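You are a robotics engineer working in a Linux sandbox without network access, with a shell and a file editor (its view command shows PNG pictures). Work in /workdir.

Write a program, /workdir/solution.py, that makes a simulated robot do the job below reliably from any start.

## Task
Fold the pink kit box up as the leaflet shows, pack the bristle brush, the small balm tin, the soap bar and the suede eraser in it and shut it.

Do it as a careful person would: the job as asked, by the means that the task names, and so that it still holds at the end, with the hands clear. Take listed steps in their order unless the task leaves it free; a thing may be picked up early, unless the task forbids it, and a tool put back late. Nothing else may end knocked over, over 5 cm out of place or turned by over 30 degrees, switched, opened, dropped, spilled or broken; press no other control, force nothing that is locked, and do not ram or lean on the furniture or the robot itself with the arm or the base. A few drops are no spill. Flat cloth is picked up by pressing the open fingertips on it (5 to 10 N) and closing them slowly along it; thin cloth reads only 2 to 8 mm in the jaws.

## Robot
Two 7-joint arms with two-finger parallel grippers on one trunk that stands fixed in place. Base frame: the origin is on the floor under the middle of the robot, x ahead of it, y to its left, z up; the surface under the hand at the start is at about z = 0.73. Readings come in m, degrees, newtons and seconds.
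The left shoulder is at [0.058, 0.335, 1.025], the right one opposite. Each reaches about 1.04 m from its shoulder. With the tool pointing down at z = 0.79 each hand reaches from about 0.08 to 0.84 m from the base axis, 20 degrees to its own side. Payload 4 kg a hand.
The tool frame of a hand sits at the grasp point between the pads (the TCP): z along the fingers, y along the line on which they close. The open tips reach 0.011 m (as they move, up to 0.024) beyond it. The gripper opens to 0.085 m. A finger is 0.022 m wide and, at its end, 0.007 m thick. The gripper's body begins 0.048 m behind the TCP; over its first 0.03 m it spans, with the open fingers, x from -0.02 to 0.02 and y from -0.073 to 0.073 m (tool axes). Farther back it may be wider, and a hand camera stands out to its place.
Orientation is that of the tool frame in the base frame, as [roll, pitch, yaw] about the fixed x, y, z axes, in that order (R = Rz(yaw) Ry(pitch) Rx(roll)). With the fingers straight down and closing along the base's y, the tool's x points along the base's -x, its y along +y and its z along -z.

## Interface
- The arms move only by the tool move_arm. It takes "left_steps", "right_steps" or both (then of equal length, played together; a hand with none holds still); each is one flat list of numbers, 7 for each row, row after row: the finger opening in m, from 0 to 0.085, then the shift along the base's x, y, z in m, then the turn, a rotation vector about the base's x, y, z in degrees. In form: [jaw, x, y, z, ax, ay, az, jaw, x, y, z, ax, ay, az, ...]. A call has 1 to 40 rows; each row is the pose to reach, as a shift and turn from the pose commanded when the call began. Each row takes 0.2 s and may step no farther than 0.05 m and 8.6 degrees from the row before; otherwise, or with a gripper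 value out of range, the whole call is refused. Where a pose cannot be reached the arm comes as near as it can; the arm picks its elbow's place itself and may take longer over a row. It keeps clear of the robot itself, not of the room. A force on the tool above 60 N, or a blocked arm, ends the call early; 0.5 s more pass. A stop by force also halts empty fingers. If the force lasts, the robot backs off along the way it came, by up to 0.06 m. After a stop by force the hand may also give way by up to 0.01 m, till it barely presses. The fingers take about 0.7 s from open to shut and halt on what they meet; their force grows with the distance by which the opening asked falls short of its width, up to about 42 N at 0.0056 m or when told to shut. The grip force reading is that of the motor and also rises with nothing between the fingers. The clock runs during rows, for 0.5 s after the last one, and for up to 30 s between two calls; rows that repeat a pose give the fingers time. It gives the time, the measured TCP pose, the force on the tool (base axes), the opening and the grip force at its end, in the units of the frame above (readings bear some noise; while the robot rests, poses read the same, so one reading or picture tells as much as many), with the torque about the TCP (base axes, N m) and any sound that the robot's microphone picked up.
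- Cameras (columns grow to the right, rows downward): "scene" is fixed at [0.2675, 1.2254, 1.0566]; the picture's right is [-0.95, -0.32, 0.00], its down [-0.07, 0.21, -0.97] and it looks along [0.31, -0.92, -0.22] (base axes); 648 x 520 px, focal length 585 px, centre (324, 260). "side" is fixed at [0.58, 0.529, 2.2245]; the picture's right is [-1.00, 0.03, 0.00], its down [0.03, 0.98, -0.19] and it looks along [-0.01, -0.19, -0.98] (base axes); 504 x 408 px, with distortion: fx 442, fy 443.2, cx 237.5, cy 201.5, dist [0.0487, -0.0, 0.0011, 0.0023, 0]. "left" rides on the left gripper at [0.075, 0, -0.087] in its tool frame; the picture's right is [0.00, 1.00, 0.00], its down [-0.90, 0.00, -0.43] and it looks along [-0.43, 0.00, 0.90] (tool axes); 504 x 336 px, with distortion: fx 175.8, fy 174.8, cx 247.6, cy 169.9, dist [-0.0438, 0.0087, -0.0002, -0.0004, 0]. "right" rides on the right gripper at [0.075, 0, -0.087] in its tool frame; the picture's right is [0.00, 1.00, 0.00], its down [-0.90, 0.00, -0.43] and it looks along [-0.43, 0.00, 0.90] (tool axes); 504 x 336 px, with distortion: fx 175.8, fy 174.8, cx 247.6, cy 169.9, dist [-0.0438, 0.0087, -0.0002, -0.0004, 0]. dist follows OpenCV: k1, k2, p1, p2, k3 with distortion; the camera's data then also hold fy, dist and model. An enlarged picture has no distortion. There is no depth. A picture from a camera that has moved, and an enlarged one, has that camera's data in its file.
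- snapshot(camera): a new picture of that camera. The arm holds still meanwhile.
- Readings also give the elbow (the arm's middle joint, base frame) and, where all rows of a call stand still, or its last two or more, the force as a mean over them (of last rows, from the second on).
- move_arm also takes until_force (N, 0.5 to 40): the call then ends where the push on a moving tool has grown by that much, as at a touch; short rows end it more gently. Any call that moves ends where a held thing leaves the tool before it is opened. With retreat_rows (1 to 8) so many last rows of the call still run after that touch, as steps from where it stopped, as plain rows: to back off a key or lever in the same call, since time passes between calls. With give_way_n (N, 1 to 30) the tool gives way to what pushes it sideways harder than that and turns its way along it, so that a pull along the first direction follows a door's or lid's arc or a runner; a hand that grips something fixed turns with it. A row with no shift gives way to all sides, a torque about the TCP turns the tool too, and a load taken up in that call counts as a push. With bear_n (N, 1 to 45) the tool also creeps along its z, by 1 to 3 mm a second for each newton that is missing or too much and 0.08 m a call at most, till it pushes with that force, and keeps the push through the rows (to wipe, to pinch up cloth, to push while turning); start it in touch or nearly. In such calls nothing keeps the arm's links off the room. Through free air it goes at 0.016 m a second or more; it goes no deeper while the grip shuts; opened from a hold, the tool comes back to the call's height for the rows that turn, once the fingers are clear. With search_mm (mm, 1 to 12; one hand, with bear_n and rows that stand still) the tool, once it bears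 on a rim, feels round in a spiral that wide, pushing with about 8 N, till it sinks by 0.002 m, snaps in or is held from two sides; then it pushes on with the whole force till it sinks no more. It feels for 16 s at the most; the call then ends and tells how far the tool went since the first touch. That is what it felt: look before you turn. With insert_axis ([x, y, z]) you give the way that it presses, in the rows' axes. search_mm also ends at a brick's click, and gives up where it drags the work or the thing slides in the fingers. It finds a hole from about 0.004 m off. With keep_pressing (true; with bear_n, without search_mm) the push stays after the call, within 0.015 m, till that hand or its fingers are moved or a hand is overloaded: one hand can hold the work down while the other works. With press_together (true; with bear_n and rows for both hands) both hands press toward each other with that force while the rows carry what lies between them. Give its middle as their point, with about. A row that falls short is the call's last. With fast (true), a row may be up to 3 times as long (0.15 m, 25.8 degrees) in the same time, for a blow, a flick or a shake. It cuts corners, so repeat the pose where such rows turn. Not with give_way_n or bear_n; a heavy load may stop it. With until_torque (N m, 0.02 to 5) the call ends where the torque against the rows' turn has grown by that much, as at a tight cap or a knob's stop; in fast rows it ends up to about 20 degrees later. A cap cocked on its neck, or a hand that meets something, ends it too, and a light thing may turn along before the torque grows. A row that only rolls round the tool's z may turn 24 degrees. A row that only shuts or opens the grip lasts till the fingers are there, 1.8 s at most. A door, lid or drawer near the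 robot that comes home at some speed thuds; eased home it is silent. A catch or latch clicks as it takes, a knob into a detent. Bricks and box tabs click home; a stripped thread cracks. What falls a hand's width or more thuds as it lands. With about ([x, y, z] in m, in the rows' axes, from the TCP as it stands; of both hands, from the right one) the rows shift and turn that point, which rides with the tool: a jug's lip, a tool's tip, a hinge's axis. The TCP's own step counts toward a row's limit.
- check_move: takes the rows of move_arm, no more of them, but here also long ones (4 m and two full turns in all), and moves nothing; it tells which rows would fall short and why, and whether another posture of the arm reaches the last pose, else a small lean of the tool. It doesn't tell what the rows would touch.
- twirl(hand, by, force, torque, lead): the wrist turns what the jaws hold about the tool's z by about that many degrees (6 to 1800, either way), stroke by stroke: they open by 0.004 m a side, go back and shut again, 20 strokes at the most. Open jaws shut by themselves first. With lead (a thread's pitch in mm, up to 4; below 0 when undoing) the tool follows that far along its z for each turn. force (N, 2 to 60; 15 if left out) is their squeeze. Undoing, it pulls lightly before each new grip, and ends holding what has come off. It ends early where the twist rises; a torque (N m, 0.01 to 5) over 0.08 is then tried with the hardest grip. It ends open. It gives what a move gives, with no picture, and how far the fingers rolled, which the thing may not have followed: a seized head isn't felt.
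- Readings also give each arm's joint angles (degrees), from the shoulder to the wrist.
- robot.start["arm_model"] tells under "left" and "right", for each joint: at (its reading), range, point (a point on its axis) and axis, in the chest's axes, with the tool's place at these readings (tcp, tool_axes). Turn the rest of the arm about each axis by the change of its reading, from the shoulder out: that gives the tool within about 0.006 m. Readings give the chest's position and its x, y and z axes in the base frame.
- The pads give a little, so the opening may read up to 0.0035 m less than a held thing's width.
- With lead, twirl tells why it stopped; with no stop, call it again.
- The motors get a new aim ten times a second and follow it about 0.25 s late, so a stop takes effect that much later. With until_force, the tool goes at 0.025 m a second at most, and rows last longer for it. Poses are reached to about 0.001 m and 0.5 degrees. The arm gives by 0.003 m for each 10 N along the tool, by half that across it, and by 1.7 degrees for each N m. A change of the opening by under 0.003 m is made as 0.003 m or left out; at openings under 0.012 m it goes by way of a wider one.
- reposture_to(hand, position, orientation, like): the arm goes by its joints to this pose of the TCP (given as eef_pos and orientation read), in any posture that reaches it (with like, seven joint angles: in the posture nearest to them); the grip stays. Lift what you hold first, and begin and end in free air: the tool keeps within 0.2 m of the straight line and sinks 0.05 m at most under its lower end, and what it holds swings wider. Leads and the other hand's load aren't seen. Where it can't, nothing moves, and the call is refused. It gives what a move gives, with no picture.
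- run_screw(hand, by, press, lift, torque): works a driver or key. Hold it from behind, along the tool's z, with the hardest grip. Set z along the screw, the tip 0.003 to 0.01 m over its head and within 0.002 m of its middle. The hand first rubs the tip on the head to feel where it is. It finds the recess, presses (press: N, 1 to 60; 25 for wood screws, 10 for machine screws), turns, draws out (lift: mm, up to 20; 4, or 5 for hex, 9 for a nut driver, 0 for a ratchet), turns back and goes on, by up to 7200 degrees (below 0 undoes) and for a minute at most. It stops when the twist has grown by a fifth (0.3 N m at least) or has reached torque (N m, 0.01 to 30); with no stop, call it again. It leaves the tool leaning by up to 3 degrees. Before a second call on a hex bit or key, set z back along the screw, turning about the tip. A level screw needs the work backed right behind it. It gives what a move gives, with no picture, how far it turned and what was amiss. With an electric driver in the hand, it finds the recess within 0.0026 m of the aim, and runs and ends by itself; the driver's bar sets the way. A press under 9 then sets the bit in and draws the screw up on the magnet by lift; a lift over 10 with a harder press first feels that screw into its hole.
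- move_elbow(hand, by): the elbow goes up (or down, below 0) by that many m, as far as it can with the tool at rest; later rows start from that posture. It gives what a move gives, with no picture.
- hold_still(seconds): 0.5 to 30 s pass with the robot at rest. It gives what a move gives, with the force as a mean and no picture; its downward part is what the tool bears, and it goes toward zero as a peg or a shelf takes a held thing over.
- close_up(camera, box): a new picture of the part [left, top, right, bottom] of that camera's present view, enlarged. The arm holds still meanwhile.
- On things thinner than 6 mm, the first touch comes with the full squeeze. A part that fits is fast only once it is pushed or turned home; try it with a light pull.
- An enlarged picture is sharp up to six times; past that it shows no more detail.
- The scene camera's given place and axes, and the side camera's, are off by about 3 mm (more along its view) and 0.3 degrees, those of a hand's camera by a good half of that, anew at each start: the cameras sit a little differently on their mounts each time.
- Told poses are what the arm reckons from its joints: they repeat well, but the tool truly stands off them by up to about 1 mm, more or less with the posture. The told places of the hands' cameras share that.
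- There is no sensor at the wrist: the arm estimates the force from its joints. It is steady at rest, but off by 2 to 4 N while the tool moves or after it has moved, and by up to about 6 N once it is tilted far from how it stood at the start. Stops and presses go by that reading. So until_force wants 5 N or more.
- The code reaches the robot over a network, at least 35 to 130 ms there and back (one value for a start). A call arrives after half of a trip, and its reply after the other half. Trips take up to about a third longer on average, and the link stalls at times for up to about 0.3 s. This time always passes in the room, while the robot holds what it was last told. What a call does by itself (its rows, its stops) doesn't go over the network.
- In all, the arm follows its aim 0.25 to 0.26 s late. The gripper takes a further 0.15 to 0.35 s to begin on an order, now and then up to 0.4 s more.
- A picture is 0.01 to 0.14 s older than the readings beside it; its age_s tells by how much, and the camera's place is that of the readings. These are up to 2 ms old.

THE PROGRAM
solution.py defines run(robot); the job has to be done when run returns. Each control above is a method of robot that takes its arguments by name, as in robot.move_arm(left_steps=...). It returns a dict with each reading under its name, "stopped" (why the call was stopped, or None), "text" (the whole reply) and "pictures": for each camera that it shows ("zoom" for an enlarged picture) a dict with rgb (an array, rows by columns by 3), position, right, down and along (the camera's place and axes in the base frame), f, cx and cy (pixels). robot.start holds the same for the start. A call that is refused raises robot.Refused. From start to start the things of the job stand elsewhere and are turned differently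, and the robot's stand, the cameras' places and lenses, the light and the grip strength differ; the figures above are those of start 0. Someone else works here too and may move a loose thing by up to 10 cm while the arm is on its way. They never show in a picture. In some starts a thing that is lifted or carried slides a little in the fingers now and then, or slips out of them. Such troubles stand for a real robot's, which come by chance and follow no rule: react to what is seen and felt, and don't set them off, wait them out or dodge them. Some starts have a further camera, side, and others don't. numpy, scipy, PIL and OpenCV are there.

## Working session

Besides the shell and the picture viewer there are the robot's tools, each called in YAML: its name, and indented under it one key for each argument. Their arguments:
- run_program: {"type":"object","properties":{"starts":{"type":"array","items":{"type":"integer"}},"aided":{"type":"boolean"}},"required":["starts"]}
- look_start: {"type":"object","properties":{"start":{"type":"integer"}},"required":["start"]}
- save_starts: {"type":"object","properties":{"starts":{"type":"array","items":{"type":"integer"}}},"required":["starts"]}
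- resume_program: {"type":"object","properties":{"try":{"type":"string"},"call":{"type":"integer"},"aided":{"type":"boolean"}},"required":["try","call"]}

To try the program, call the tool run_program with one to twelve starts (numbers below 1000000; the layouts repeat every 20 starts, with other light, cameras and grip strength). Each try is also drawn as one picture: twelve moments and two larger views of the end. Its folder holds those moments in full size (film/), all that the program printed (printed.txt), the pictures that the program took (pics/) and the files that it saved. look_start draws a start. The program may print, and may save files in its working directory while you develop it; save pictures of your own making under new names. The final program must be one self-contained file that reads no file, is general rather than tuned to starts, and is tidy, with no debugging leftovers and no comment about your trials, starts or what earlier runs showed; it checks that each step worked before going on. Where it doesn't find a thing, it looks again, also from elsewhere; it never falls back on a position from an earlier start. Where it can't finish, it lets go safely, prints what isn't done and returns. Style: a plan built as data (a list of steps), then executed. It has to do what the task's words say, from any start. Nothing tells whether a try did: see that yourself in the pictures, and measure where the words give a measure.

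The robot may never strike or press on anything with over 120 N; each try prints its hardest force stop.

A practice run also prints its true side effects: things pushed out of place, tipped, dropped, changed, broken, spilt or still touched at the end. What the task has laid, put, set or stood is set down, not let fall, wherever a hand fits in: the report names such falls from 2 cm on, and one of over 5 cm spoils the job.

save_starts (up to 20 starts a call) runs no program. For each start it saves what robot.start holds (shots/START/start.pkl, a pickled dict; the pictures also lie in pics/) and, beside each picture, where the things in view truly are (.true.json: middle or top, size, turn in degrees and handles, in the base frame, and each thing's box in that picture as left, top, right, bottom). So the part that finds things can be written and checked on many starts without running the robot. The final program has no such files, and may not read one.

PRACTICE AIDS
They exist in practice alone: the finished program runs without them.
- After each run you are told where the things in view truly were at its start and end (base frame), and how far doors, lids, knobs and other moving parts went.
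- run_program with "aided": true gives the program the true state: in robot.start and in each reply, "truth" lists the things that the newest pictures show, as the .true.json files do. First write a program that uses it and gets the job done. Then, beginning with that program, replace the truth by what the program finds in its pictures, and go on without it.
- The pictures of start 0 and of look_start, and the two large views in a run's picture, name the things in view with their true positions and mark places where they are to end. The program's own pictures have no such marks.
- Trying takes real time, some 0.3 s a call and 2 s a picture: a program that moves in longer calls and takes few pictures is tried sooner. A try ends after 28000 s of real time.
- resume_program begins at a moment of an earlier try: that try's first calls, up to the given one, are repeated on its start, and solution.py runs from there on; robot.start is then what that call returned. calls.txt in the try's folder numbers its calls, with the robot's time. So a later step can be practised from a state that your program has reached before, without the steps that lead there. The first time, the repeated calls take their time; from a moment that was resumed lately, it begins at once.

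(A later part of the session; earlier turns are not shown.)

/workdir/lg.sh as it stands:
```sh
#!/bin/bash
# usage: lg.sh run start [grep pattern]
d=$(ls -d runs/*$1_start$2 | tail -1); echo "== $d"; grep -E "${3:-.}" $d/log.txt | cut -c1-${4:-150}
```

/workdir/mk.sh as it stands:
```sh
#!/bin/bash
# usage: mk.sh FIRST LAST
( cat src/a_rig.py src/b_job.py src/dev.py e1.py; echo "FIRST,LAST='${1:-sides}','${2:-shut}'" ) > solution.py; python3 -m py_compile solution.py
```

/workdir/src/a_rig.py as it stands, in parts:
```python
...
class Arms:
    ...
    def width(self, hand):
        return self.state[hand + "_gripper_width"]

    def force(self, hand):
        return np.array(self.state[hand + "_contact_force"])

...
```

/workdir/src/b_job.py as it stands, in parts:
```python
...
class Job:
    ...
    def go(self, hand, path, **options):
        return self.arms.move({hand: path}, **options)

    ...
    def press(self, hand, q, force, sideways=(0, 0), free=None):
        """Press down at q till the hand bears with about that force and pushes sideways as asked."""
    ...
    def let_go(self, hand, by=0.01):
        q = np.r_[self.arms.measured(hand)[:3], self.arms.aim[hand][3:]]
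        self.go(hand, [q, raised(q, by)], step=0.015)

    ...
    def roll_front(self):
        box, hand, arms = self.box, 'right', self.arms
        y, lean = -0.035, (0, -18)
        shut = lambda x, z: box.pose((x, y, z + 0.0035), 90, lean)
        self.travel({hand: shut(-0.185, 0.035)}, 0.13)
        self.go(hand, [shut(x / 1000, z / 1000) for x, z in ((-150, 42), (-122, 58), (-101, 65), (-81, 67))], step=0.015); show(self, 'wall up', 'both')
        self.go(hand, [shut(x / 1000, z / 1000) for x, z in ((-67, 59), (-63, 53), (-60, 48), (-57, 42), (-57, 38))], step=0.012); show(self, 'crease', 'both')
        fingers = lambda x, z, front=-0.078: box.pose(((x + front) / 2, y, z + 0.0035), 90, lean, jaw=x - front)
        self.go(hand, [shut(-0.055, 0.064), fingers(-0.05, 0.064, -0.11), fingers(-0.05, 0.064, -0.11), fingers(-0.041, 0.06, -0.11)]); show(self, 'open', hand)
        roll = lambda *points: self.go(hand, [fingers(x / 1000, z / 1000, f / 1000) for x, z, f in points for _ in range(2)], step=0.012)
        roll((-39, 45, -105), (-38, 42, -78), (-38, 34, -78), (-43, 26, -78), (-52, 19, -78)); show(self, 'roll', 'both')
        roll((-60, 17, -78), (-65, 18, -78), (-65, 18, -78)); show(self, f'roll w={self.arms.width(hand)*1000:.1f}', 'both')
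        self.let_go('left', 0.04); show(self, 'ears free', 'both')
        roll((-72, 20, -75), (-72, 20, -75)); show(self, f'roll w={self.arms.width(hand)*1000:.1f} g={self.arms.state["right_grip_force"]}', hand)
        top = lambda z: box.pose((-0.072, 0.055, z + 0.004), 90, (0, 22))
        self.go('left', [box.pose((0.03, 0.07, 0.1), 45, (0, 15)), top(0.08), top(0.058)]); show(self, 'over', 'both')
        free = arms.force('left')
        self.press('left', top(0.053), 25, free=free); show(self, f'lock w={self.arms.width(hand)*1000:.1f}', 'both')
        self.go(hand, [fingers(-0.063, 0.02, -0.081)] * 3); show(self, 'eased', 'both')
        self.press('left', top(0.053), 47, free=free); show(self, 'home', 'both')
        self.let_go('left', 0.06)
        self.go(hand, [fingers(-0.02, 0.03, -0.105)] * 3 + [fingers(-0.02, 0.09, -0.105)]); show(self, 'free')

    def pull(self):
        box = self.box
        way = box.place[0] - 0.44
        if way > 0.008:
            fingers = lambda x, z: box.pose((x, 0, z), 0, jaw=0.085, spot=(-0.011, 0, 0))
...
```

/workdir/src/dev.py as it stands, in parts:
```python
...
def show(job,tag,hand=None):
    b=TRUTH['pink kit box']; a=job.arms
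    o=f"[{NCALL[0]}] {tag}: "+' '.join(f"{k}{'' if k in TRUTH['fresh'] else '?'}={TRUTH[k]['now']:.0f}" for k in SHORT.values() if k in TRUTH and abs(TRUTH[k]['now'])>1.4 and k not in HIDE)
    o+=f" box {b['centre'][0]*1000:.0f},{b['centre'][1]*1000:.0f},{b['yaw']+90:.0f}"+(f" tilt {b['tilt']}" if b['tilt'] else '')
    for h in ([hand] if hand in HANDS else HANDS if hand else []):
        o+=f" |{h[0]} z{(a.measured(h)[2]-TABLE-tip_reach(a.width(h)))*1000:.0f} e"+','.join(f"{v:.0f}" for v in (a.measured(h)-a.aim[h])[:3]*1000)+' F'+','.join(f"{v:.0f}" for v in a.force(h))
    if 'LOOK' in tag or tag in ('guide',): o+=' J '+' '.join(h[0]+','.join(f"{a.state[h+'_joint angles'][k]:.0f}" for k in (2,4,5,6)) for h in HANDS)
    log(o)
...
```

run_program:
  starts: [9,6,7,11]
  aided: true

```text
start 9: the program ran to its end; ended at 211 s after 122 calls; force stops 0; side effects: none; picture: runs/048_start9/film.png
truly, at the start (base frame, m): pink kit box middle [0.561, 0.262, 0.731], turned -92.0 degrees; bristle brush middle [0.605, -0.06, 0.749], turned -90.0 degrees; pink kit box inside top [0.563, 0.262, 0.733], turned -92.0 degrees; small balm tin middle [0.53, 0.005, 0.748], turned -90.0 degrees; soap bar middle [0.525, -0.088, 0.748], turned -86.0 degrees; suede eraser middle [0.452, -0.03, 0.747], turned -95.0 degrees; pink kit box left side middle [0.565, 0.378, 0.731], turned to 0.0 degrees (shut 90.0, open 0.0); pink kit box left front ear middle [0.463, 0.382, 0.731], turned to -0.0 degrees (shut 90.0, open 0.0); pink kit box front wall middle [0.46, 0.266, 0.731], turned to -0.0 degrees (shut 90.0, open 0.0); pink kit box wall top middle [0.432, 0.267, 0.731], turned to -0.0 degrees (shut 90.0, open 0.0); pink kit box inner wall middle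 [0.405, 0.268, 0.731], turned to 0.0 degrees (shut 90.0, open 0.0); pink kit box left back ear middle [0.666, 0.375, 0.731], turned to 0.0 degrees (shut 90.0, open 0.0); pink kit box back wall middle [0.663, 0.259, 0.731], turned to -0.0 degrees (shut 90.0, open 0.0); pink kit box right side middle [0.557, 0.146, 0.731], turned to 0.0 degrees (shut 90.0, open 0.0); pink kit box right front ear middle [0.455, 0.15, 0.731], turned to -0.0 degrees (shut 90.0, open 0.0); goods board middle [0.53, -0.04, 0.734], turned -90.0 degrees
truly, at the end (base frame, m): pink kit box middle [0.57, 0.268, 0.731], turned -93.0 degrees; bristle brush middle [0.605, -0.06, 0.749], turned -90.0 degrees; pink kit box inside top [0.571, 0.268, 0.733], turned -93.0 degrees; small balm tin middle [0.53, 0.005, 0.748], turned -90.0 degrees; soap bar middle [0.525, -0.088, 0.748], turned -86.0 degrees; suede eraser middle [0.452, -0.03, 0.747], turned -95.0 degrees; pink kit box left back ear middle [0.649, 0.338, 0.764], turned to 84.5 degrees (shut 90.0, open 0.0); pink kit box right back ear middle [0.641, 0.192, 0.764], turned to 88.1 degrees (shut 90.0, open 0.0); pink kit box left side middle [0.574, 0.368, 0.755], turned to 71.0 degrees (shut 90.0, open 0.0); pink kit box right side middle [0.565, 0.169, 0.755], turned to 71.0 degrees (shut 90.0, open 0.0); pink kit box left front ear middle [0.498, 0.343, 0.764], turned to 86.3 degrees (shut 90.0, open 0.0); pink kit box right front ear middle [0.492, 0.2, 0.764], turned to 86.3 degrees (shut 90.0, open 0.0); pink kit box inner wall middle [0.485, 0.272, 0.787], turned to 65.9 degrees (shut 90.0, open 0.0); pink kit box back wall middle [0.671, 0.264, 0.731], turned to -0.0 degrees (shut 90.0, open 0.0); pink kit box wall top middle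 [0.463, 0.273, 0.774], turned to 37.5 degrees (shut 90.0, open 0.0); pink kit box front wall middle [0.478, 0.272, 0.751], turned to 51.8 degrees (shut 90.0, open 0.0)
truly, parts that move: pink kit box left side turns from 90 (shut) to 0 (open) degrees: 0 at the start, 0 to 136.6 on the way, 71 at the end; pink kit box left front ear turns from 90 (shut) to 0 (open) degrees: -0 at the start, -3.7 to 171.7 on the way, 86.3 at the end; pink kit box front wall turns from 90 (shut) to 0 (open) degrees: -0 at the start, -0.1 to 90.6 on the way, 51.8 at the end; pink kit box wall top turns from 90 (shut) to 0 (open) degrees: -0 at the start, -0 to 69.1 on the way, 37.5 at the end; pink kit box inner wall turns from 90 (shut) to 0 (open) degrees: 0 at the start, 0 to 113.7 on the way, 65.9 at the end; pink kit box left back ear turns from 90 (shut) to 0 (open) degrees: 0 at the start, -3.7 to 171.4 on the way, 84.5 at the end; pink kit box back wall turns from 90 (shut) to 0 (open) degrees: -0 at the start, -0.1 to 0.7 on the way, -0 at the end; pink kit box right side turns from 90 (shut) to 0 (open) degrees: 0 at the start, 0 to 136.3 on the way, 71 at the end

start 6: the program ran to its end; ended at 470 s after 259 calls; force stops 0; side effects: none; picture: runs/048_start6/film.png
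truly, at the start (base frame, m): pink kit box middle [0.485, 0.055, 0.731], turned -90.0 degrees; bristle brush middle [0.555, -0.26, 0.749], turned -90.0 degrees; pink kit box inside top [0.487, 0.055, 0.733], turned -90.0 degrees; small balm tin middle [0.48, -0.195, 0.748], turned -90.0 degrees; soap bar middle [0.475, -0.288, 0.748], turned -86.0 degrees; suede eraser middle [0.402, -0.23, 0.747], turned -95.0 degrees; pink kit box back wall middle [0.587, 0.055, 0.731], turned to -0.0 degrees (shut 90.0, open 0.0); pink kit box left side middle [0.485, 0.171, 0.731], turned to 0.0 degrees (shut 90.0, open 0.0); pink kit box left back ear middle [0.586, 0.171, 0.731], turned to 0.0 degrees (shut 90.0, open 0.0); pink kit box front wall middle [0.384, 0.055, 0.731], turned to -0.0 degrees (shut 90.0, open 0.0); pink kit box lid middle [0.683, 0.055, 0.731], turned to 0.0 degrees (shut 90.0, open 0.0); pink kit box left lid wing middle [0.686, 0.161, 0.731], turned to 0.0 degrees (shut 90.0, open 0.0); pink kit box left front ear middle [0.383, 0.171, 0.731], turned to -0.0 degrees (shut 90.0, open 0.0); pink kit box right side middle [0.485, -0.061, 0.731], turned to 0.0 degrees (shut 90.0, open 0.0); pink kit box right back ear middle [0.586, -0.061, 0.731], turned to 0.0 degrees (shut 90.0, open 0.0); pink kit box wall top middle [0.356, 0.055, 0.731], turned to -0.0 degrees (shut 90.0, open 0.0)
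truly, at the end (base frame, m): pink kit box middle [0.431, 0.054, 0.731], turned -89.0 degrees; bristle brush middle [0.559, -0.195, 0.749], turned -90.0 degrees; pink kit box inside top [0.433, 0.054, 0.733], turned -89.0 degrees; small balm tin middle [0.407, 0.092, 0.742], turned -89.0 degrees; soap bar middle [0.46, 0.015, 0.742], turned -89.0 degrees; suede eraser middle [0.406, 0.014, 0.741], turned -89.0 degrees; pink kit box left lid wing middle [0.432, 0.141, 0.758], turned to 87.8 degrees (shut 90.0, open 0.0); pink kit box left back ear middle [0.503, 0.119, 0.756], turned to 89.8 degrees (shut 90.0, open 0.0); pink kit box right lid wing middle [0.435, -0.034, 0.758], turned to 87.8 degrees (shut 90.0, open 0.0); pink kit box right back ear middle [0.506, -0.009, 0.756], turned to 89.8 degrees (shut 90.0, open 0.0); pink kit box left side middle [0.43, 0.145, 0.756], turned to 89.5 degrees (shut 90.0, open 0.0); pink kit box lid middle [0.436, 0.054, 0.777], turned to 92.3 degrees (shut 90.0, open 0.0); pink kit box right side middle [0.433, -0.038, 0.756], turned to 89.5 degrees (shut 90.0, open 0.0); pink kit box back wall middle [0.508, 0.055, 0.756], turned to 90.3 degrees (shut 90.0, open 0.0); pink kit box wall top middle [0.358, 0.052, 0.781], turned to 87.4 degrees (shut 90.0, open 0.0); pink kit box left front ear middle [0.357, 0.115, 0.756], turned to 89.6 degrees (shut 90.0, open 0.0)
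truly, parts that move: pink kit box back wall turns from 90 (shut) to 0 (open) degrees: -0 at the start, -1.3 to 90.6 on the way, 90.3 at the end; pink kit box left side turns from 90 (shut) to 0 (open) degrees: 0 at the start, 0 to 136.3 on the way, 89.5 at the end; pink kit box left back ear turns from 90 (shut) to 0 (open) degrees: 0 at the start, -3.1 to 172 on the way, 89.8 at the end; pink kit box front wall turns from 90 (shut) to 0 (open) degrees: -0 at the start, -0.1 to 90.5 on the way, 89.4 at the end; pink kit box lid turns from 90 (shut) to 0 (open) degrees: 0 at the start, -0.5 to 92.3 on the way, 92.3 at the end; pink kit box left lid wing turns from 90 (shut) to 0 (open) degrees: 0 at the start, 0 to 94.5 on the way, 87.8 at the end; pink kit box left front ear turns from 90 (shut) to 0 (open) degrees: -0 at the start, -3.2 to 171.6 on the way, 89.6 at the end; pink kit box right side turns from 90 (shut) to 0 (open) degrees: 0 at the start, 0 to 137.3 on the way, 89.5 at the end

start 7: the program ran to its end; ended at 224 s after 123 calls; force stops 0; side effects: none; picture: runs/048_start7/film.png
truly, at the start (base frame, m): pink kit box middle [0.567, 0.167, 0.731], turned -91.0 degrees; bristle brush middle [0.605, -0.16, 0.749], turned -90.0 degrees; pink kit box inside top [0.569, 0.167, 0.733], turned -91.0 degrees; small balm tin middle [0.53, -0.095, 0.748], turned -90.0 degrees; soap bar middle [0.525, -0.188, 0.748], turned -86.0 degrees; suede eraser middle [0.452, -0.13, 0.747], turned -95.0 degrees; goods board middle [0.53, -0.14, 0.734], turned -90.0 degrees; pink kit box left front ear middle [0.467, 0.285, 0.731], turned to -0.0 degrees (shut 90.0, open 0.0); pink kit box front wall middle [0.466, 0.168, 0.731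], turned to -0.0 degrees (shut 90.0, open 0.0); pink kit box wall top middle [0.438, 0.169, 0.731], turned to -0.0 degrees (shut 90.0, open 0.0); pink kit box left side middle [0.569, 0.283, 0.731], turned to 0.0 degrees (shut 90.0, open 0.0); pink kit box inner wall middle [0.411, 0.169, 0.731], turned to 0.0 degrees (shut 90.0, open 0.0); pink kit box right front ear middle [0.463, 0.052, 0.731], turned to -0.0 degrees (shut 90.0, open 0.0); pink kit box left back ear middle [0.67, 0.282, 0.731], turned to 0.0 degrees (shut 90.0, open 0.0); pink kit box back wall middle [0.669, 0.166, 0.731], turned to -0.0 degrees (shut 90.0, open 0.0); pink kit box right side middle [0.566, 0.051, 0.731], turned to 0.0 degrees (shut 90.0, open 0.0)
truly, at the end (base frame, m): pink kit box middle [0.575, 0.17, 0.732], turned -92.0 degrees; bristle brush middle [0.605, -0.16, 0.749], turned -90.0 degrees; pink kit box inside top [0.577, 0.17, 0.733], turned -92.0 degrees; small balm tin middle [0.53, -0.095, 0.748], turned -90.0 degrees; soap bar middle [0.525, -0.188, 0.748], turned -86.0 degrees; suede eraser middle [0.452, -0.13, 0.747], turned -95.0 degrees; pink kit box right back ear middle [0.648, 0.095, 0.763], turned to 85.2 degrees (shut 90.0, open 0.0); pink kit box left back ear middle [0.654, 0.239, 0.763], turned to 84.6 degrees (shut 90.0, open 0.0); pink kit box right side middle [0.571, 0.072, 0.755], turned to 73.6 degrees (shut 90.0, open 0.0); pink kit box left side middle [0.58, 0.268, 0.755], turned to 74.1 degrees (shut 90.0, open 0.0); pink kit box left front ear middle [0.503, 0.243, 0.763], turned to 85.8 degrees (shut 90.0, open 0.0); pink kit box right front ear middle [0.498, 0.103, 0.763], turned to 86.6 degrees (shut 90.0, open 0.0); pink kit box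 inner wall middle [0.49, 0.174, 0.786], turned to 65.1 degrees (shut 90.0, open 0.0); pink kit box back wall middle [0.677, 0.166, 0.732], turned to -0.0 degrees (shut 90.0, open 0.0); pink kit box wall top middle [0.468, 0.175, 0.773], turned to 40.4 degrees (shut 90.0, open 0.0); pink kit box front wall middle [0.483, 0.174, 0.751], turned to 51.1 degrees (shut 90.0, open 0.0)
truly, parts that move: pink kit box left front ear turns from 90 (shut) to 0 (open) degrees: -0 at the start, -3.5 to 172 on the way, 85.8 at the end; pink kit box front wall turns from 90 (shut) to 0 (open) degrees: -0 at the start, -0.1 to 90.6 on the way, 51.1 at the end; pink kit box wall top turns from 90 (shut) to 0 (open) degrees: -0 at the start, -0 to 78.9 on the way, 40.4 at the end; pink kit box left side turns from 90 (shut) to 0 (open) degrees: 0 at the start, 0 to 136.5 on the way, 74.1 at the end; pink kit box inner wall turns from 90 (shut) to 0 (open) degrees: 0 at the start, 0 to 116.9 on the way, 65.1 at the end; pink kit box right front ear turns from 90 (shut) to 0 (open) degrees: -0 at the start, -3.5 to 172 on the way, 86.6 at the end; pink kit box left back ear turns from 90 (shut) to 0 (open) degrees: 0 at the start, -3.5 to 171.7 on the way, 84.6 at the end; pink kit box back wall turns from 90 (shut) to 0 (open) degrees: -0 at the start, -0.3 to 0.3 on the way, -0 at the end

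start 11: the program ran to its end; ended at 489 s after 262 calls; force stops 0; side effects: none; picture: runs/048_start11/film.png
truly, at the start (base frame, m): pink kit box middle [0.435, 0.155, 0.731], turned -90.0 degrees; bristle brush middle [0.505, -0.16, 0.749], turned -90.0 degrees; pink kit box inside top [0.437, 0.155, 0.733], turned -90.0 degrees; small balm tin middle [0.43, -0.095, 0.748], turned -90.0 degrees; soap bar middle [0.425, -0.188, 0.748], turned -86.0 degrees; suede eraser middle [0.352, -0.13, 0.747], turned -95.0 degrees; pink kit box left back ear middle [0.536, 0.271, 0.731], turned to 0.0 degrees (shut 90.0, open 0.0); pink kit box left side middle [0.435, 0.271, 0.731], turned to 0.0 degrees (shut 90.0, open 0.0); pink kit box back wall middle [0.537, 0.155, 0.731], turned to -0.0 degrees (shut 90.0, open 0.0); pink kit box left lid wing middle [0.636, 0.261, 0.731], turned to 0.0 degrees (shut 90.0, open 0.0); pink kit box lid middle [0.633, 0.155, 0.731], turned to 0.0 degrees (shut 90.0, open 0.0); pink kit box left front ear middle [0.333, 0.271, 0.731], turned to -0.0 degrees (shut 90.0, open 0.0); pink kit box front wall middle [0.334, 0.155, 0.731], turned to -0.0 degrees (shut 90.0, open 0.0); goods board middle [0.43, -0.14, 0.734], turned -90.0 degrees; pink kit box right back ear middle [0.536, 0.039, 0.731], turned to 0.0 degrees (shut 90.0, open 0.0); pink kit box right side middle [0.435, 0.039, 0.731], turned to 0.0 degrees (shut 90.0, open 0.0)
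truly, at the end (base frame, m): pink kit box middle [0.434, 0.151, 0.731], turned -89.0 degrees; bristle brush middle [0.464, 0.19, 0.743], turned -89.0 degrees; pink kit box inside top [0.436, 0.151, 0.733], turned -89.0 degrees; small balm tin middle [0.412, 0.187, 0.742], turned -89.0 degrees; soap bar middle [0.462, 0.112, 0.742], turned -89.0 degrees; suede eraser middle [0.41, 0.111, 0.741], turned -88.0 degrees; pink kit box right lid wing middle [0.438, 0.063, 0.758], turned to 87.8 degrees (shut 90.0, open 0.0); pink kit box right back ear middle [0.507, 0.088, 0.756], turned to 92.5 degrees (shut 90.0, open 0.0); pink kit box left back ear middle [0.505, 0.216, 0.756], turned to 92.6 degrees (shut 90.0, open 0.0); pink kit box left lid wing middle [0.435, 0.239, 0.758], turned to 87.8 degrees (shut 90.0, open 0.0); pink kit box right side middle [0.436, 0.059, 0.756], turned to 89.6 degrees (shut 90.0, open 0.0); pink kit box left side middle [0.433, 0.243, 0.756], turned to 89.6 degrees (shut 90.0, open 0.0); pink kit box lid middle [0.439, 0.151, 0.777], turned to 92.3 degrees (shut 90.0, open 0.0); pink kit box back wall middle [0.511, 0.152, 0.756], turned to 90.3 degrees (shut 90.0, open 0.0); pink kit box wall top middle [0.361, 0.15, 0.781], turned to 90.4 degrees (shut 90.0, open 0.0); pink kit box right front ear middle [0.362, 0.087, 0.756], turned to 89.6 degrees (shut 90.0, open 0.0)
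truly, parts that move: pink kit box left back ear turns from 90 (shut) to 0 (open) degrees: 0 at the start, -4.7 to 172 on the way, 92.6 at the end; pink kit box left side turns from 90 (shut) to 0 (open) degrees: 0 at the start, 0 to 137.2 on the way, 89.6 at the end; pink kit box back wall turns from 90 (shut) to 0 (open) degrees: -0 at the start, -1.6 to 90.6 on the way, 90.3 at the end; pink kit box left lid wing turns from 90 (shut) to 0 (open) degrees: 0 at the start, 0 to 93.1 on the way, 87.8 at the end; pink kit box lid turns from 90 (shut) to 0 (open) degrees: 0 at the start, -0.6 to 92.3 on the way, 92.3 at the end; pink kit box left front ear turns from 90 (shut) to 0 (open) degrees: -0 at the start, -4.7 to 171.9 on the way, 89.6 at the end; pink kit box front wall turns from 90 (shut) to 0 (open) degrees: -0 at the start, -0.1 to 90.5 on the way, 89.4 at the end; pink kit box right back ear turns from 90 (shut) to 0 (open) degrees: 0 at the start, -4.4 to 172 on the way, 92.5 at the end
```

```bash
cd /workdir; for s in 9 6 7 11; do ./lg.sh 048 $s "LOOK (locked|flap|packed|lowered|shut)|FAILED|STOP|NOTE|home|guide" 170 | grep -v "left the tool" | sed -E 's/(sL|sR|feL|feR|beL|beR|fw)\??=[0-9]+ //g'; done
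```

```text
== runs/048_start9
[117] home: top=69 in=109 box 567,267,-2 |l z55 e5,-0,20 F-3,-0,44 |r z22 e-0,0,0 F-1,0,-1
[122] == LOOK locked t=211.1: top=38 in=66 box 570,268,-3 J l17,-25,82,-67 r18,-28,83,-125
FAILED lock
== runs/048_start6
   NOTE 109 heard: click, click
[111] home: top=89 in=90 box 488,53,1 |l z53 e3,-2,20 F-1,0,44 |r z23 e-0,0,1 F-1,1,1
[116] == LOOK locked t=200.1: top=89 in=90 box 495,55,1 J l21,-27,67,-86 r38,-38,72,-90
[181] == LOOK flap t=301.1: top=87 wL?=46 wR?=46 flap?=91 box 441,54,1 J l24,-28,63,-85 r40,-37,68,-90
[221] == LOOK packed t=392.4: top=87 bw=34 wL=46 wR=46 flap=90 box 435,54,1 J l24,-27,62,-87 r48,-42,70,-85
[225] guide: top=87 bw=34 wL?=46 wR?=46 flap?=90 box 435,54,1 |r z52 e0,0,7 F-3,-2,13 J l24,-27,62,-87 r9,45,21,77
[240] == LOOK lowered t=434.8: top=87 bw=85 lid=65 wL=87 wR=87 flap=90 box 431,54,1 J l2,-18,58,-95 r-1,-16,59,-107
[245] guide: top=87 bw?=85 lid=65 wL=87 wR=87 flap=90 box 431,54,1 |r z52 e-0,5,7 F-1,1,11 J l2,-18,58,-95 r-35,75,44,52
[259] == LOOK shut t=469.6: top=87 bw=90 lid=92 wL=88 wR=88 flap?=91 box 431,54,1 J l3,-18,58,-95 r-5,-14,58,-110
== runs/048_start7
[118] home: top=79 in=89 box 571,168,-2 |l z54 e7,-1,24 F-1,0,48 |r z22 e-1,-0,-0 F3,0,-2
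[123] == LOOK locked t=223.3: top=40 in=65 box 575,170,-2 J l18,-27,78,-76 r13,-24,80,-115
FAILED lock
== runs/048_start11
   NOTE 109 heard: click, click
[111] home: top=90 in=89 box 437,154,0 |l z53 e3,-0,17 F2,-3,46 |r z22 e-1,0,-0 F2,0,0
[116] == LOOK locked t=214.1: top=90 in=89 box 438,155,0 J l2,-18,62,-81 r2,-15,62,-119
[180] == LOOK flap t=311.6: top=90 wL?=46 wR?=47 flap?=91 box 440,152,2 J l6,-19,62,-80 r3,-16,62,-118
[222] == LOOK packed t=407.6: top=90 bw=35 wL=46 wR=47 flap=91 box 437,152,2 J l-8,-14,60,-86 r13,-23,64,-111
[227] guide: top=90 bw=35 wL?=46 wR?=47 flap?=91 box 437,152,2 |r z53 e-1,2,8 F-0,1,13 J l-8,-14,60,-86 r-25,63,42,63
[242] == LOOK lowered t=452.7: top=90 bw=85 lid=64 wL=87 wR=87 flap=91 box 434,151,1 J l-15,-11,59,-89 r-8,-8,61,-122
[248] guide: top=90 bw?=85 lid=64 wL=87 wR=87 flap=91 box 434,151,1 |r z53 e2,0,8 F-1,-4,20 J l-15,-11,59,-89 r-43,73,56,57
[262] == LOOK shut t=488.5: top=90 bw=90 lid=92 wL=88 wR=88 flap?=91 box 434,151,1 J l-17,-10,59,-89 r-4,-11,61,-121
```

```bash
cd /workdir && for s in 9 7 11; do ./lg.sh 048 $s | sed -n '/ crease/,/home/p' | cut -c1-150 | sed -E 's/(feL|feR|beL|beR)\??=[0-9]+ //g'; done; python3 - <<'E'
import pickle,glob
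for r in ('048_start11',):
    f=sorted(glob.glob(f'runs/{r}/rec_*locked.pkl'))[0]; T=pickle.load(open(f,'rb')); print(T['place'])
    for k in ('fw','top','in','feL','sL'): print(k,{a:b for a,b in T['truth'][k].items() if a in('centre','pivot','now','size','foot_top_z')})
E
```

```text
[105] crease: sL?=92 sR=92 fw=90 top=65 in=44 box 567,269,-2 |l z36 e6,-2,14 F0,1,20 |r z51 e2,2,11 F-2,2,12
[106] open: sL?=92 sR=92 fw=90 top=47 in=34 box 567,269,-2 |r z63 e-0,-0,0 F-2,-0,4
   STOP 107 stopped in row 12 (right hand): the held thing left the tool; the commanded pose is now the measured one
[108] roll: sL?=92 sR=92 fw=90 top=66 in=82 box 567,268,-2 |l z36 e6,-2,14 F0,0,23 |r z26 e0,1,4 F-2,0,7
[109] roll w=11.2: sL?=92 sR=92 fw=90 top=67 in=109 box 567,268,-2 |l z36 e6,-2,14 F0,-0,23 |r z21 e-0,1,0 F-0,4,3
[110] ears free: sL=88 sR=89 fw=90 top=67 in=110 box 569,267,-2 |l z74 e-0,0,-1 F1,1,0 |r z21 e1,-0,0 F0,1,3
[111] roll w=9.2 g=30.4: sL=88 sR=88 fw=90 top=66 in=114 box 567,267,-2 |r z22 e0,-0,-1 F1,1,1
[112] over: sL=88 sR=88 fw=90 top=66 in=114 box 567,268,-2 |l z59 e0,0,-1 F0,0,0 |r z22 e1,0,-0 F0,1,-0
[114] lock w=9.2: sL=88 sR=88 fw=90 top=66 in=114 box 567,267,-2 |l z55 e3,-0,11 F-2,0,25 |r z21 e0,-0,-2 F2,-0,-2
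[115] eased: sL=88 sR=88 fw=90 top=69 in=109 box 567,267,-2 |l z55 e3,-0,11 F-1,-1,24 |r z22 e-0,0,0 F-1,0,-1
[117] home: sL=88 sR=88 fw=90 top=69 in=109 box 567,267,-2 |l z55 e5,-0,20 F-3,-0,44 |r z22 e-0,0,0 F-1,0,-1
[105] crease: sL?=92 sR=92 fw=91 top=64 in=50 box 572,170,-1 |l z38 e4,-2,14 F-2,2,20 |r z50 e3,3,10 F1,-1,12
[106] open: sL?=92 sR=92 fw=90 top=46 in=37 box 572,170,-1 |r z64 e1,0,1 F-0,-0,2
[107] roll: sL?=92 sR=92 fw=90 top=66 in=96 box 572,170,-1 |l z38 e4,-2,14 F-2,2,21 |r z23 e-3,2,2 F-2,-0,4
[108] roll w=14.5: sL?=92 sR=92 fw=90 top=63 in=108 box 572,170,-1 |l z38 e4,-2,14 F-1,2,21 |r z21 e1,0,1 F2,-0,-0
   STOP 109 stopped in row 4 (left hand): the held thing left the tool; the commanded pose is now the measured one
[110] ears free: sL=88 sR=88 fw=90 top=62 in=109 box 571,169,-1 |l z78 e-0,-0,1 F0,1,1 |r z21 e0,-0,1 F2,-0,-1
[111] roll w=9.2 g=18.7: sL=88 sR=88 fw=90 top=63 in=117 box 572,169,-1 |r z22 e0,0,0 F0,-1,-1
[112] over: sL=88 sR=88 fw=90 top=63 in=117 box 572,169,-1 |l z60 e-0,-0,0 F-0,1,3 |r z22 e-0,0,0 F0,-1,-1
[114] lock w=9.2: sL=88 sR=88 fw=90 top=63 in=117 box 572,169,-1 |l z55 e4,-1,13 F-3,2,27 |r z21 e-0,-1,-2 F2,-1,-6
[115] eased: sL=89 sR=89 fw=90 top=76 in=92 box 571,168,-1 |l z54 e4,-1,11 F-0,0,23 |r z22 e-0,-0,-0 F2,0,-0
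[118] home: sL=88 sR=88 fw=89 top=79 in=89 box 571,168,-2 |l z54 e7,-1,24 F-1,0,48 |r z22 e-1,-0,-0 F3,0,-2
[99] crease: sL=92 sR=92 fw=90 top=69 in=42 box 437,155,0 |l z32 e4,-2,9 F2,-0,16 |r z52 e1,3,11 F-4,-0,19
[100] open: sL=92 sR=92 fw=90 top=53 in=29 box 437,155,0 |r z64 e-0,-0,1 F0,-0,2
[101] roll: sL=92 sR=92 fw=90 top=70 in=92 box 437,155,0 |l z32 e4,-2,9 F2,-1,16 |r z22 e-3,0,1 F-2,0,6
[102] roll w=14.1: sL=92 sR=92 fw=90 top=69 in=103 box 437,155,0 |l z32 e4,-2,9 F2,-1,17 |r z20 e0,-0,-0 F3,3,-1
   STOP 103 stopped in row 4 (left hand): the held thing left the tool; the commanded pose is now the measured one
[104] ears free: sL=88 sR=88 fw=89 top=69 in=103 box 438,155,0 |l z70 e0,0,-1 F2,-0,0 |r z20 e0,-0,-0 F2,2,-1
[105] roll w=9.5 g=17.3: sL=88 sR=88 fw=90 top=70 in=110 box 437,155,0 |r z22 e0,0,-0 F3,1,-0
[106] over: sL=88 sR=88 fw=90 top=70 in=110 box 437,155,0 |l z60 e0,-0,-0 F2,-1,2 |r z22 e0,0,-0 F2,-0,-0
[108] lock w=9.1: sL=88 sR=88 fw=90 top=70 in=110 box 437,154,0 |l z55 e2,1,9 F0,-1,27 |r z21 e0,-0,-2 F2,-1,-4
   NOTE 109 heard: click, click
[109] eased: sL=89 sR=89 fw=90 top=80 in=99 box 437,154,0 |l z54 e3,0,8 F2,-1,23 |r z22 e-1,0,-0 F2,0,0
[111] home: sL=89 sR=89 fw=90 top=90 in=89 box 437,154,0 |l z53 e3,-0,17 F2,-3,46 |r z22 e-1,0,-0 F2,0,0
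[0.4382     0.1546     0.30252818]
fw {'centre': [0.361, 0.154, 0.756], 'pivot': [0.361, 0.154, 0.731], 'now': 89.4}
top {'centre': [0.364, 0.154, 0.781], 'pivot': [0.361, 0.154, 0.78], 'now': 90.5}
in {'centre': [0.368, 0.154, 0.756], 'pivot': [0.368, 0.154, 0.781], 'now': 88.6}
feL {'centre': [0.364, 0.217, 0.756], 'pivot': [0.364, 0.246, 0.757], 'now': 89.6}
sL {'centre': [0.438, 0.246, 0.756], 'pivot': [0.438, 0.246, 0.732], 'now': 89.3}
```

```bash
cd /workdir && python3 - <<'E'
s=open('src/b_job.py').read()
a=s.index("        free = arms.force('left')\n        self.press('left', top(0.053), 25"); b=s.index("        self.let_go('left', 0.06)")
s=s[:a]+'''        free = arms.force('left')
        arms.heard = ''
        for _ in range(3):
            self.go(hand, [fingers(-0.069, 0.02, -0.078)] * 3); show(self, f'light w={self.arms.width(hand)*1000:.1f} g={self.arms.state["right_grip_force"]}', hand)
            self.press('left', top(0.053), 47, free=free); show(self, 'lock', 'both')
            self.go(hand, [fingers(-0.069, 0.013, -0.078)] * 2, step=0.004); show(self, 'drag', 'both')
            self.go(hand, [fingers(-0.063, 0.013, -0.081)] * 3); show(self, 'home', 'both')
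            if 'click' in arms.heard: break
            self.let_go('left', 0.005)
            roll((-72, 20, -75), (-72, 20, -75))
'''+s[b:]
open('src/b_job.py','w').write(s)
E
./mk.sh lock lock; grep "LOOK front" runs/048_start[79]/log.txt | cut -c1-60
```

```text
runs/048_start7/log.txt:[94] == LOOK front t=163.3: sL=71 sR
runs/048_start9/log.txt:[94] == LOOK front t=156.2: sL=70 sR
```

resume_program:
  try: "048_start7"
  call: 94
  aided: true

```text
start 7: the program ran to its end; ended at 228 s after 33 calls; force stops 0; side effects: none; picture: runs/049_start7/film.png
truly, at the start (base frame, m): pink kit box middle [0.567, 0.167, 0.731], turned -91.0 degrees; bristle brush middle [0.605, -0.16, 0.749], turned -90.0 degrees; pink kit box inside top [0.569, 0.167, 0.733], turned -91.0 degrees; small balm tin middle [0.53, -0.095, 0.748], turned -90.0 degrees; soap bar middle [0.525, -0.188, 0.748], turned -86.0 degrees; suede eraser middle [0.452, -0.13, 0.747], turned -95.0 degrees; goods board middle [0.53, -0.14, 0.734], turned -90.0 degrees; pink kit box left front ear middle [0.467, 0.285, 0.731], turned to -0.0 degrees (shut 90.0, open 0.0); pink kit box front wall middle [0.466, 0.168, 0.731], turned to -0.0 degrees (shut 90.0, open 0.0); pink kit box wall top middle [0.438, 0.169, 0.731], turned to -0.0 degrees (shut 90.0, open 0.0); pink kit box left side middle [0.569, 0.283, 0.731], turned to 0.0 degrees (shut 90.0, open 0.0); pink kit box inner wall middle [0.411, 0.169, 0.731], turned to 0.0 degrees (shut 90.0, open 0.0); pink kit box right front ear middle [0.463, 0.052, 0.731], turned to -0.0 degrees (shut 90.0, open 0.0); pink kit box left back ear middle [0.67, 0.282, 0.731], turned to 0.0 degrees (shut 90.0, open 0.0);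 pink kit box back wall middle [0.669, 0.166, 0.731], turned to -0.0 degrees (shut 90.0, open 0.0); pink kit box right side middle [0.566, 0.051, 0.731], turned to 0.0 degrees (shut 90.0, open 0.0)
truly, at the end (base frame, m): pink kit box middle [0.578, 0.172, 0.732], turned -91.0 degrees; bristle brush middle [0.605, -0.16, 0.749], turned -90.0 degrees; pink kit box inside top [0.58, 0.172, 0.733], turned -91.0 degrees; small balm tin middle [0.53, -0.095, 0.748], turned -90.0 degrees; soap bar middle [0.525, -0.188, 0.748], turned -86.0 degrees; suede eraser middle [0.452, -0.13, 0.747], turned -95.0 degrees; pink kit box left back ear middle [0.654, 0.235, 0.756], turned to 87.2 degrees (shut 90.0, open 0.0); pink kit box left side middle [0.58, 0.264, 0.756], turned to 89.7 degrees (shut 90.0, open 0.0); pink kit box right side middle [0.576, 0.08, 0.756], turned to 89.7 degrees (shut 90.0, open 0.0); pink kit box right back ear middle [0.651, 0.106, 0.756], turned to 88.5 degrees (shut 90.0, open 0.0); pink kit box wall top middle [0.505, 0.173, 0.78], turned to 92.6 degrees (shut 90.0, open 0.0); pink kit box left front ear middle [0.506, 0.236, 0.756], turned to 89.6 degrees (shut 90.0, open 0.0); pink kit box right front ear middle [0.503, 0.111, 0.756], turned to 89.6 degrees (shut 90.0, open 0.0); pink kit box inner wall middle [0.508, 0.173, 0.756], turned to 86.5 degrees (shut 90.0, open 0.0); pink kit box back wall middle [0.679, 0.17, 0.732], turned to -0.0 degrees (shut 90.0, open 0.0); pink kit box front wall middle [0.501, 0.173, 0.756], turned to 89.4 degrees (shut 90.0, open 0.0)
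truly, parts that move: pink kit box left front ear turns from 90 (shut) to 0 (open) degrees: -0 at the start, -3.5 to 172 on the way, 89.6 at the end; pink kit box front wall turns from 90 (shut) to 0 (open) degrees: -0 at the start, -0.1 to 90.6 on the way, 89.4 at the end; pink kit box wall top turns from 90 (shut) to 0 (open) degrees: -0 at the start, -0 to 94.1 on the way, 92.6 at the end; pink kit box left side turns from 90 (shut) to 0 (open) degrees: 0 at the start, 0 to 136.5 on the way, 89.7 at the end; pink kit box inner wall turns from 90 (shut) to 0 (open) degrees: 0 at the start, 0 to 116.7 on the way, 86.5 at the end; pink kit box right front ear turns from 90 (shut) to 0 (open) degrees: -0 at the start, -3.5 to 172 on the way, 89.6 at the end; pink kit box left back ear turns from 90 (shut) to 0 (open) degrees: 0 at the start, -3.5 to 171.7 on the way, 87.2 at the end; pink kit box back wall turns from 90 (shut) to 0 (open) degrees: -0 at the start, -0.1 to 0.6 on the way, -0 at the end
```

```bash
cd /workdir && ./lg.sh "" 7 | sed -n '/ crease/,$p' | cut -c1-150 | sed -E 's/(feL|feR|beL|beR)\??=[0-9]+ //g'
```

```text
[14] crease: sL=92 sR=92 fw=91 top=65 in=46 box 575,170,-1 |l z31 e3,-1,9 F-2,1,16 |r z52 e3,2,12 F-1,-0,14
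[15] open: sL=92 sR=92 fw=90 top=46 in=36 box 575,170,-1 |r z64 e0,-1,1 F1,0,1
[16] roll: sL=92 sR=92 fw=90 top=66 in=81 box 575,170,-1 |l z31 e3,-1,9 F-2,1,16 |r z26 e4,0,4 F4,-1,4
   STOP 17 stopped in row 6 (right hand): the held thing left the tool; the commanded pose is now the measured one
[18] roll w=12.4: sL=92 sR=92 fw=90 top=66 in=108 box 575,170,-1 |l z31 e3,-1,8 F-2,1,15 |r z21 e2,-1,1 F4,-1,-2
[19] ears free: sL=88 sR=88 fw=90 top=66 in=108 box 573,170,-1 |l z68 e-0,-0,-1 F-2,1,1 |r z21 e0,0,0 F1,-1,-1
[20] roll w=9.2 g=19.1: sL=88 sR=88 fw=90 top=66 in=114 box 571,170,-1 |r z22 e-0,0,-1 F1,-2,-2
[21] over: sL=88 sR=88 fw=90 top=65 in=114 box 571,171,-1 |l z59 e-0,0,-1 F0,2,2 |r z22 e-0,0,-0 F1,-1,-2
[22] light w=10.4 g=3.5: sL=88 sR=88 fw=90 top=61 in=117 box 571,171,-1 |r z22 e-0,1,-0 F1,-2,-1
   NOTE 23 heard: click, click
[25] lock: sL=89 sR=89 fw=90 top=89 in=91 box 571,170,-1 |l z52 e6,-1,23 F-1,1,46 |r z22 e-0,1,-0 F3,-1,-1
   STOP 26 stopped in row 3 (right hand): the held thing left the tool; the commanded pose is now the measured one
[27] drag: sL=90 sR=90 fw=90 top=94 in=86 box 572,171,-1 |l z52 e7,0,23 F-2,2,48 |r z18 e1,1,3 F2,-0,3
[28] home: sL=90 sR=90 fw=90 top=94 in=86 box 572,171,-1 |l z52 e7,0,23 F-2,2,48 |r z15 e-1,-0,-0 F2,-0,-0
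[30] free: sL=90 sR=90 fw=89 top=93 in=86 box 578,172,-1
[33] == LOOK locked t=227.9: sL=90 sR=90 fw=89 top=93 in=86 box 578,172,-1 J l18,-27,78,-76 r13,-24,80,-115
```

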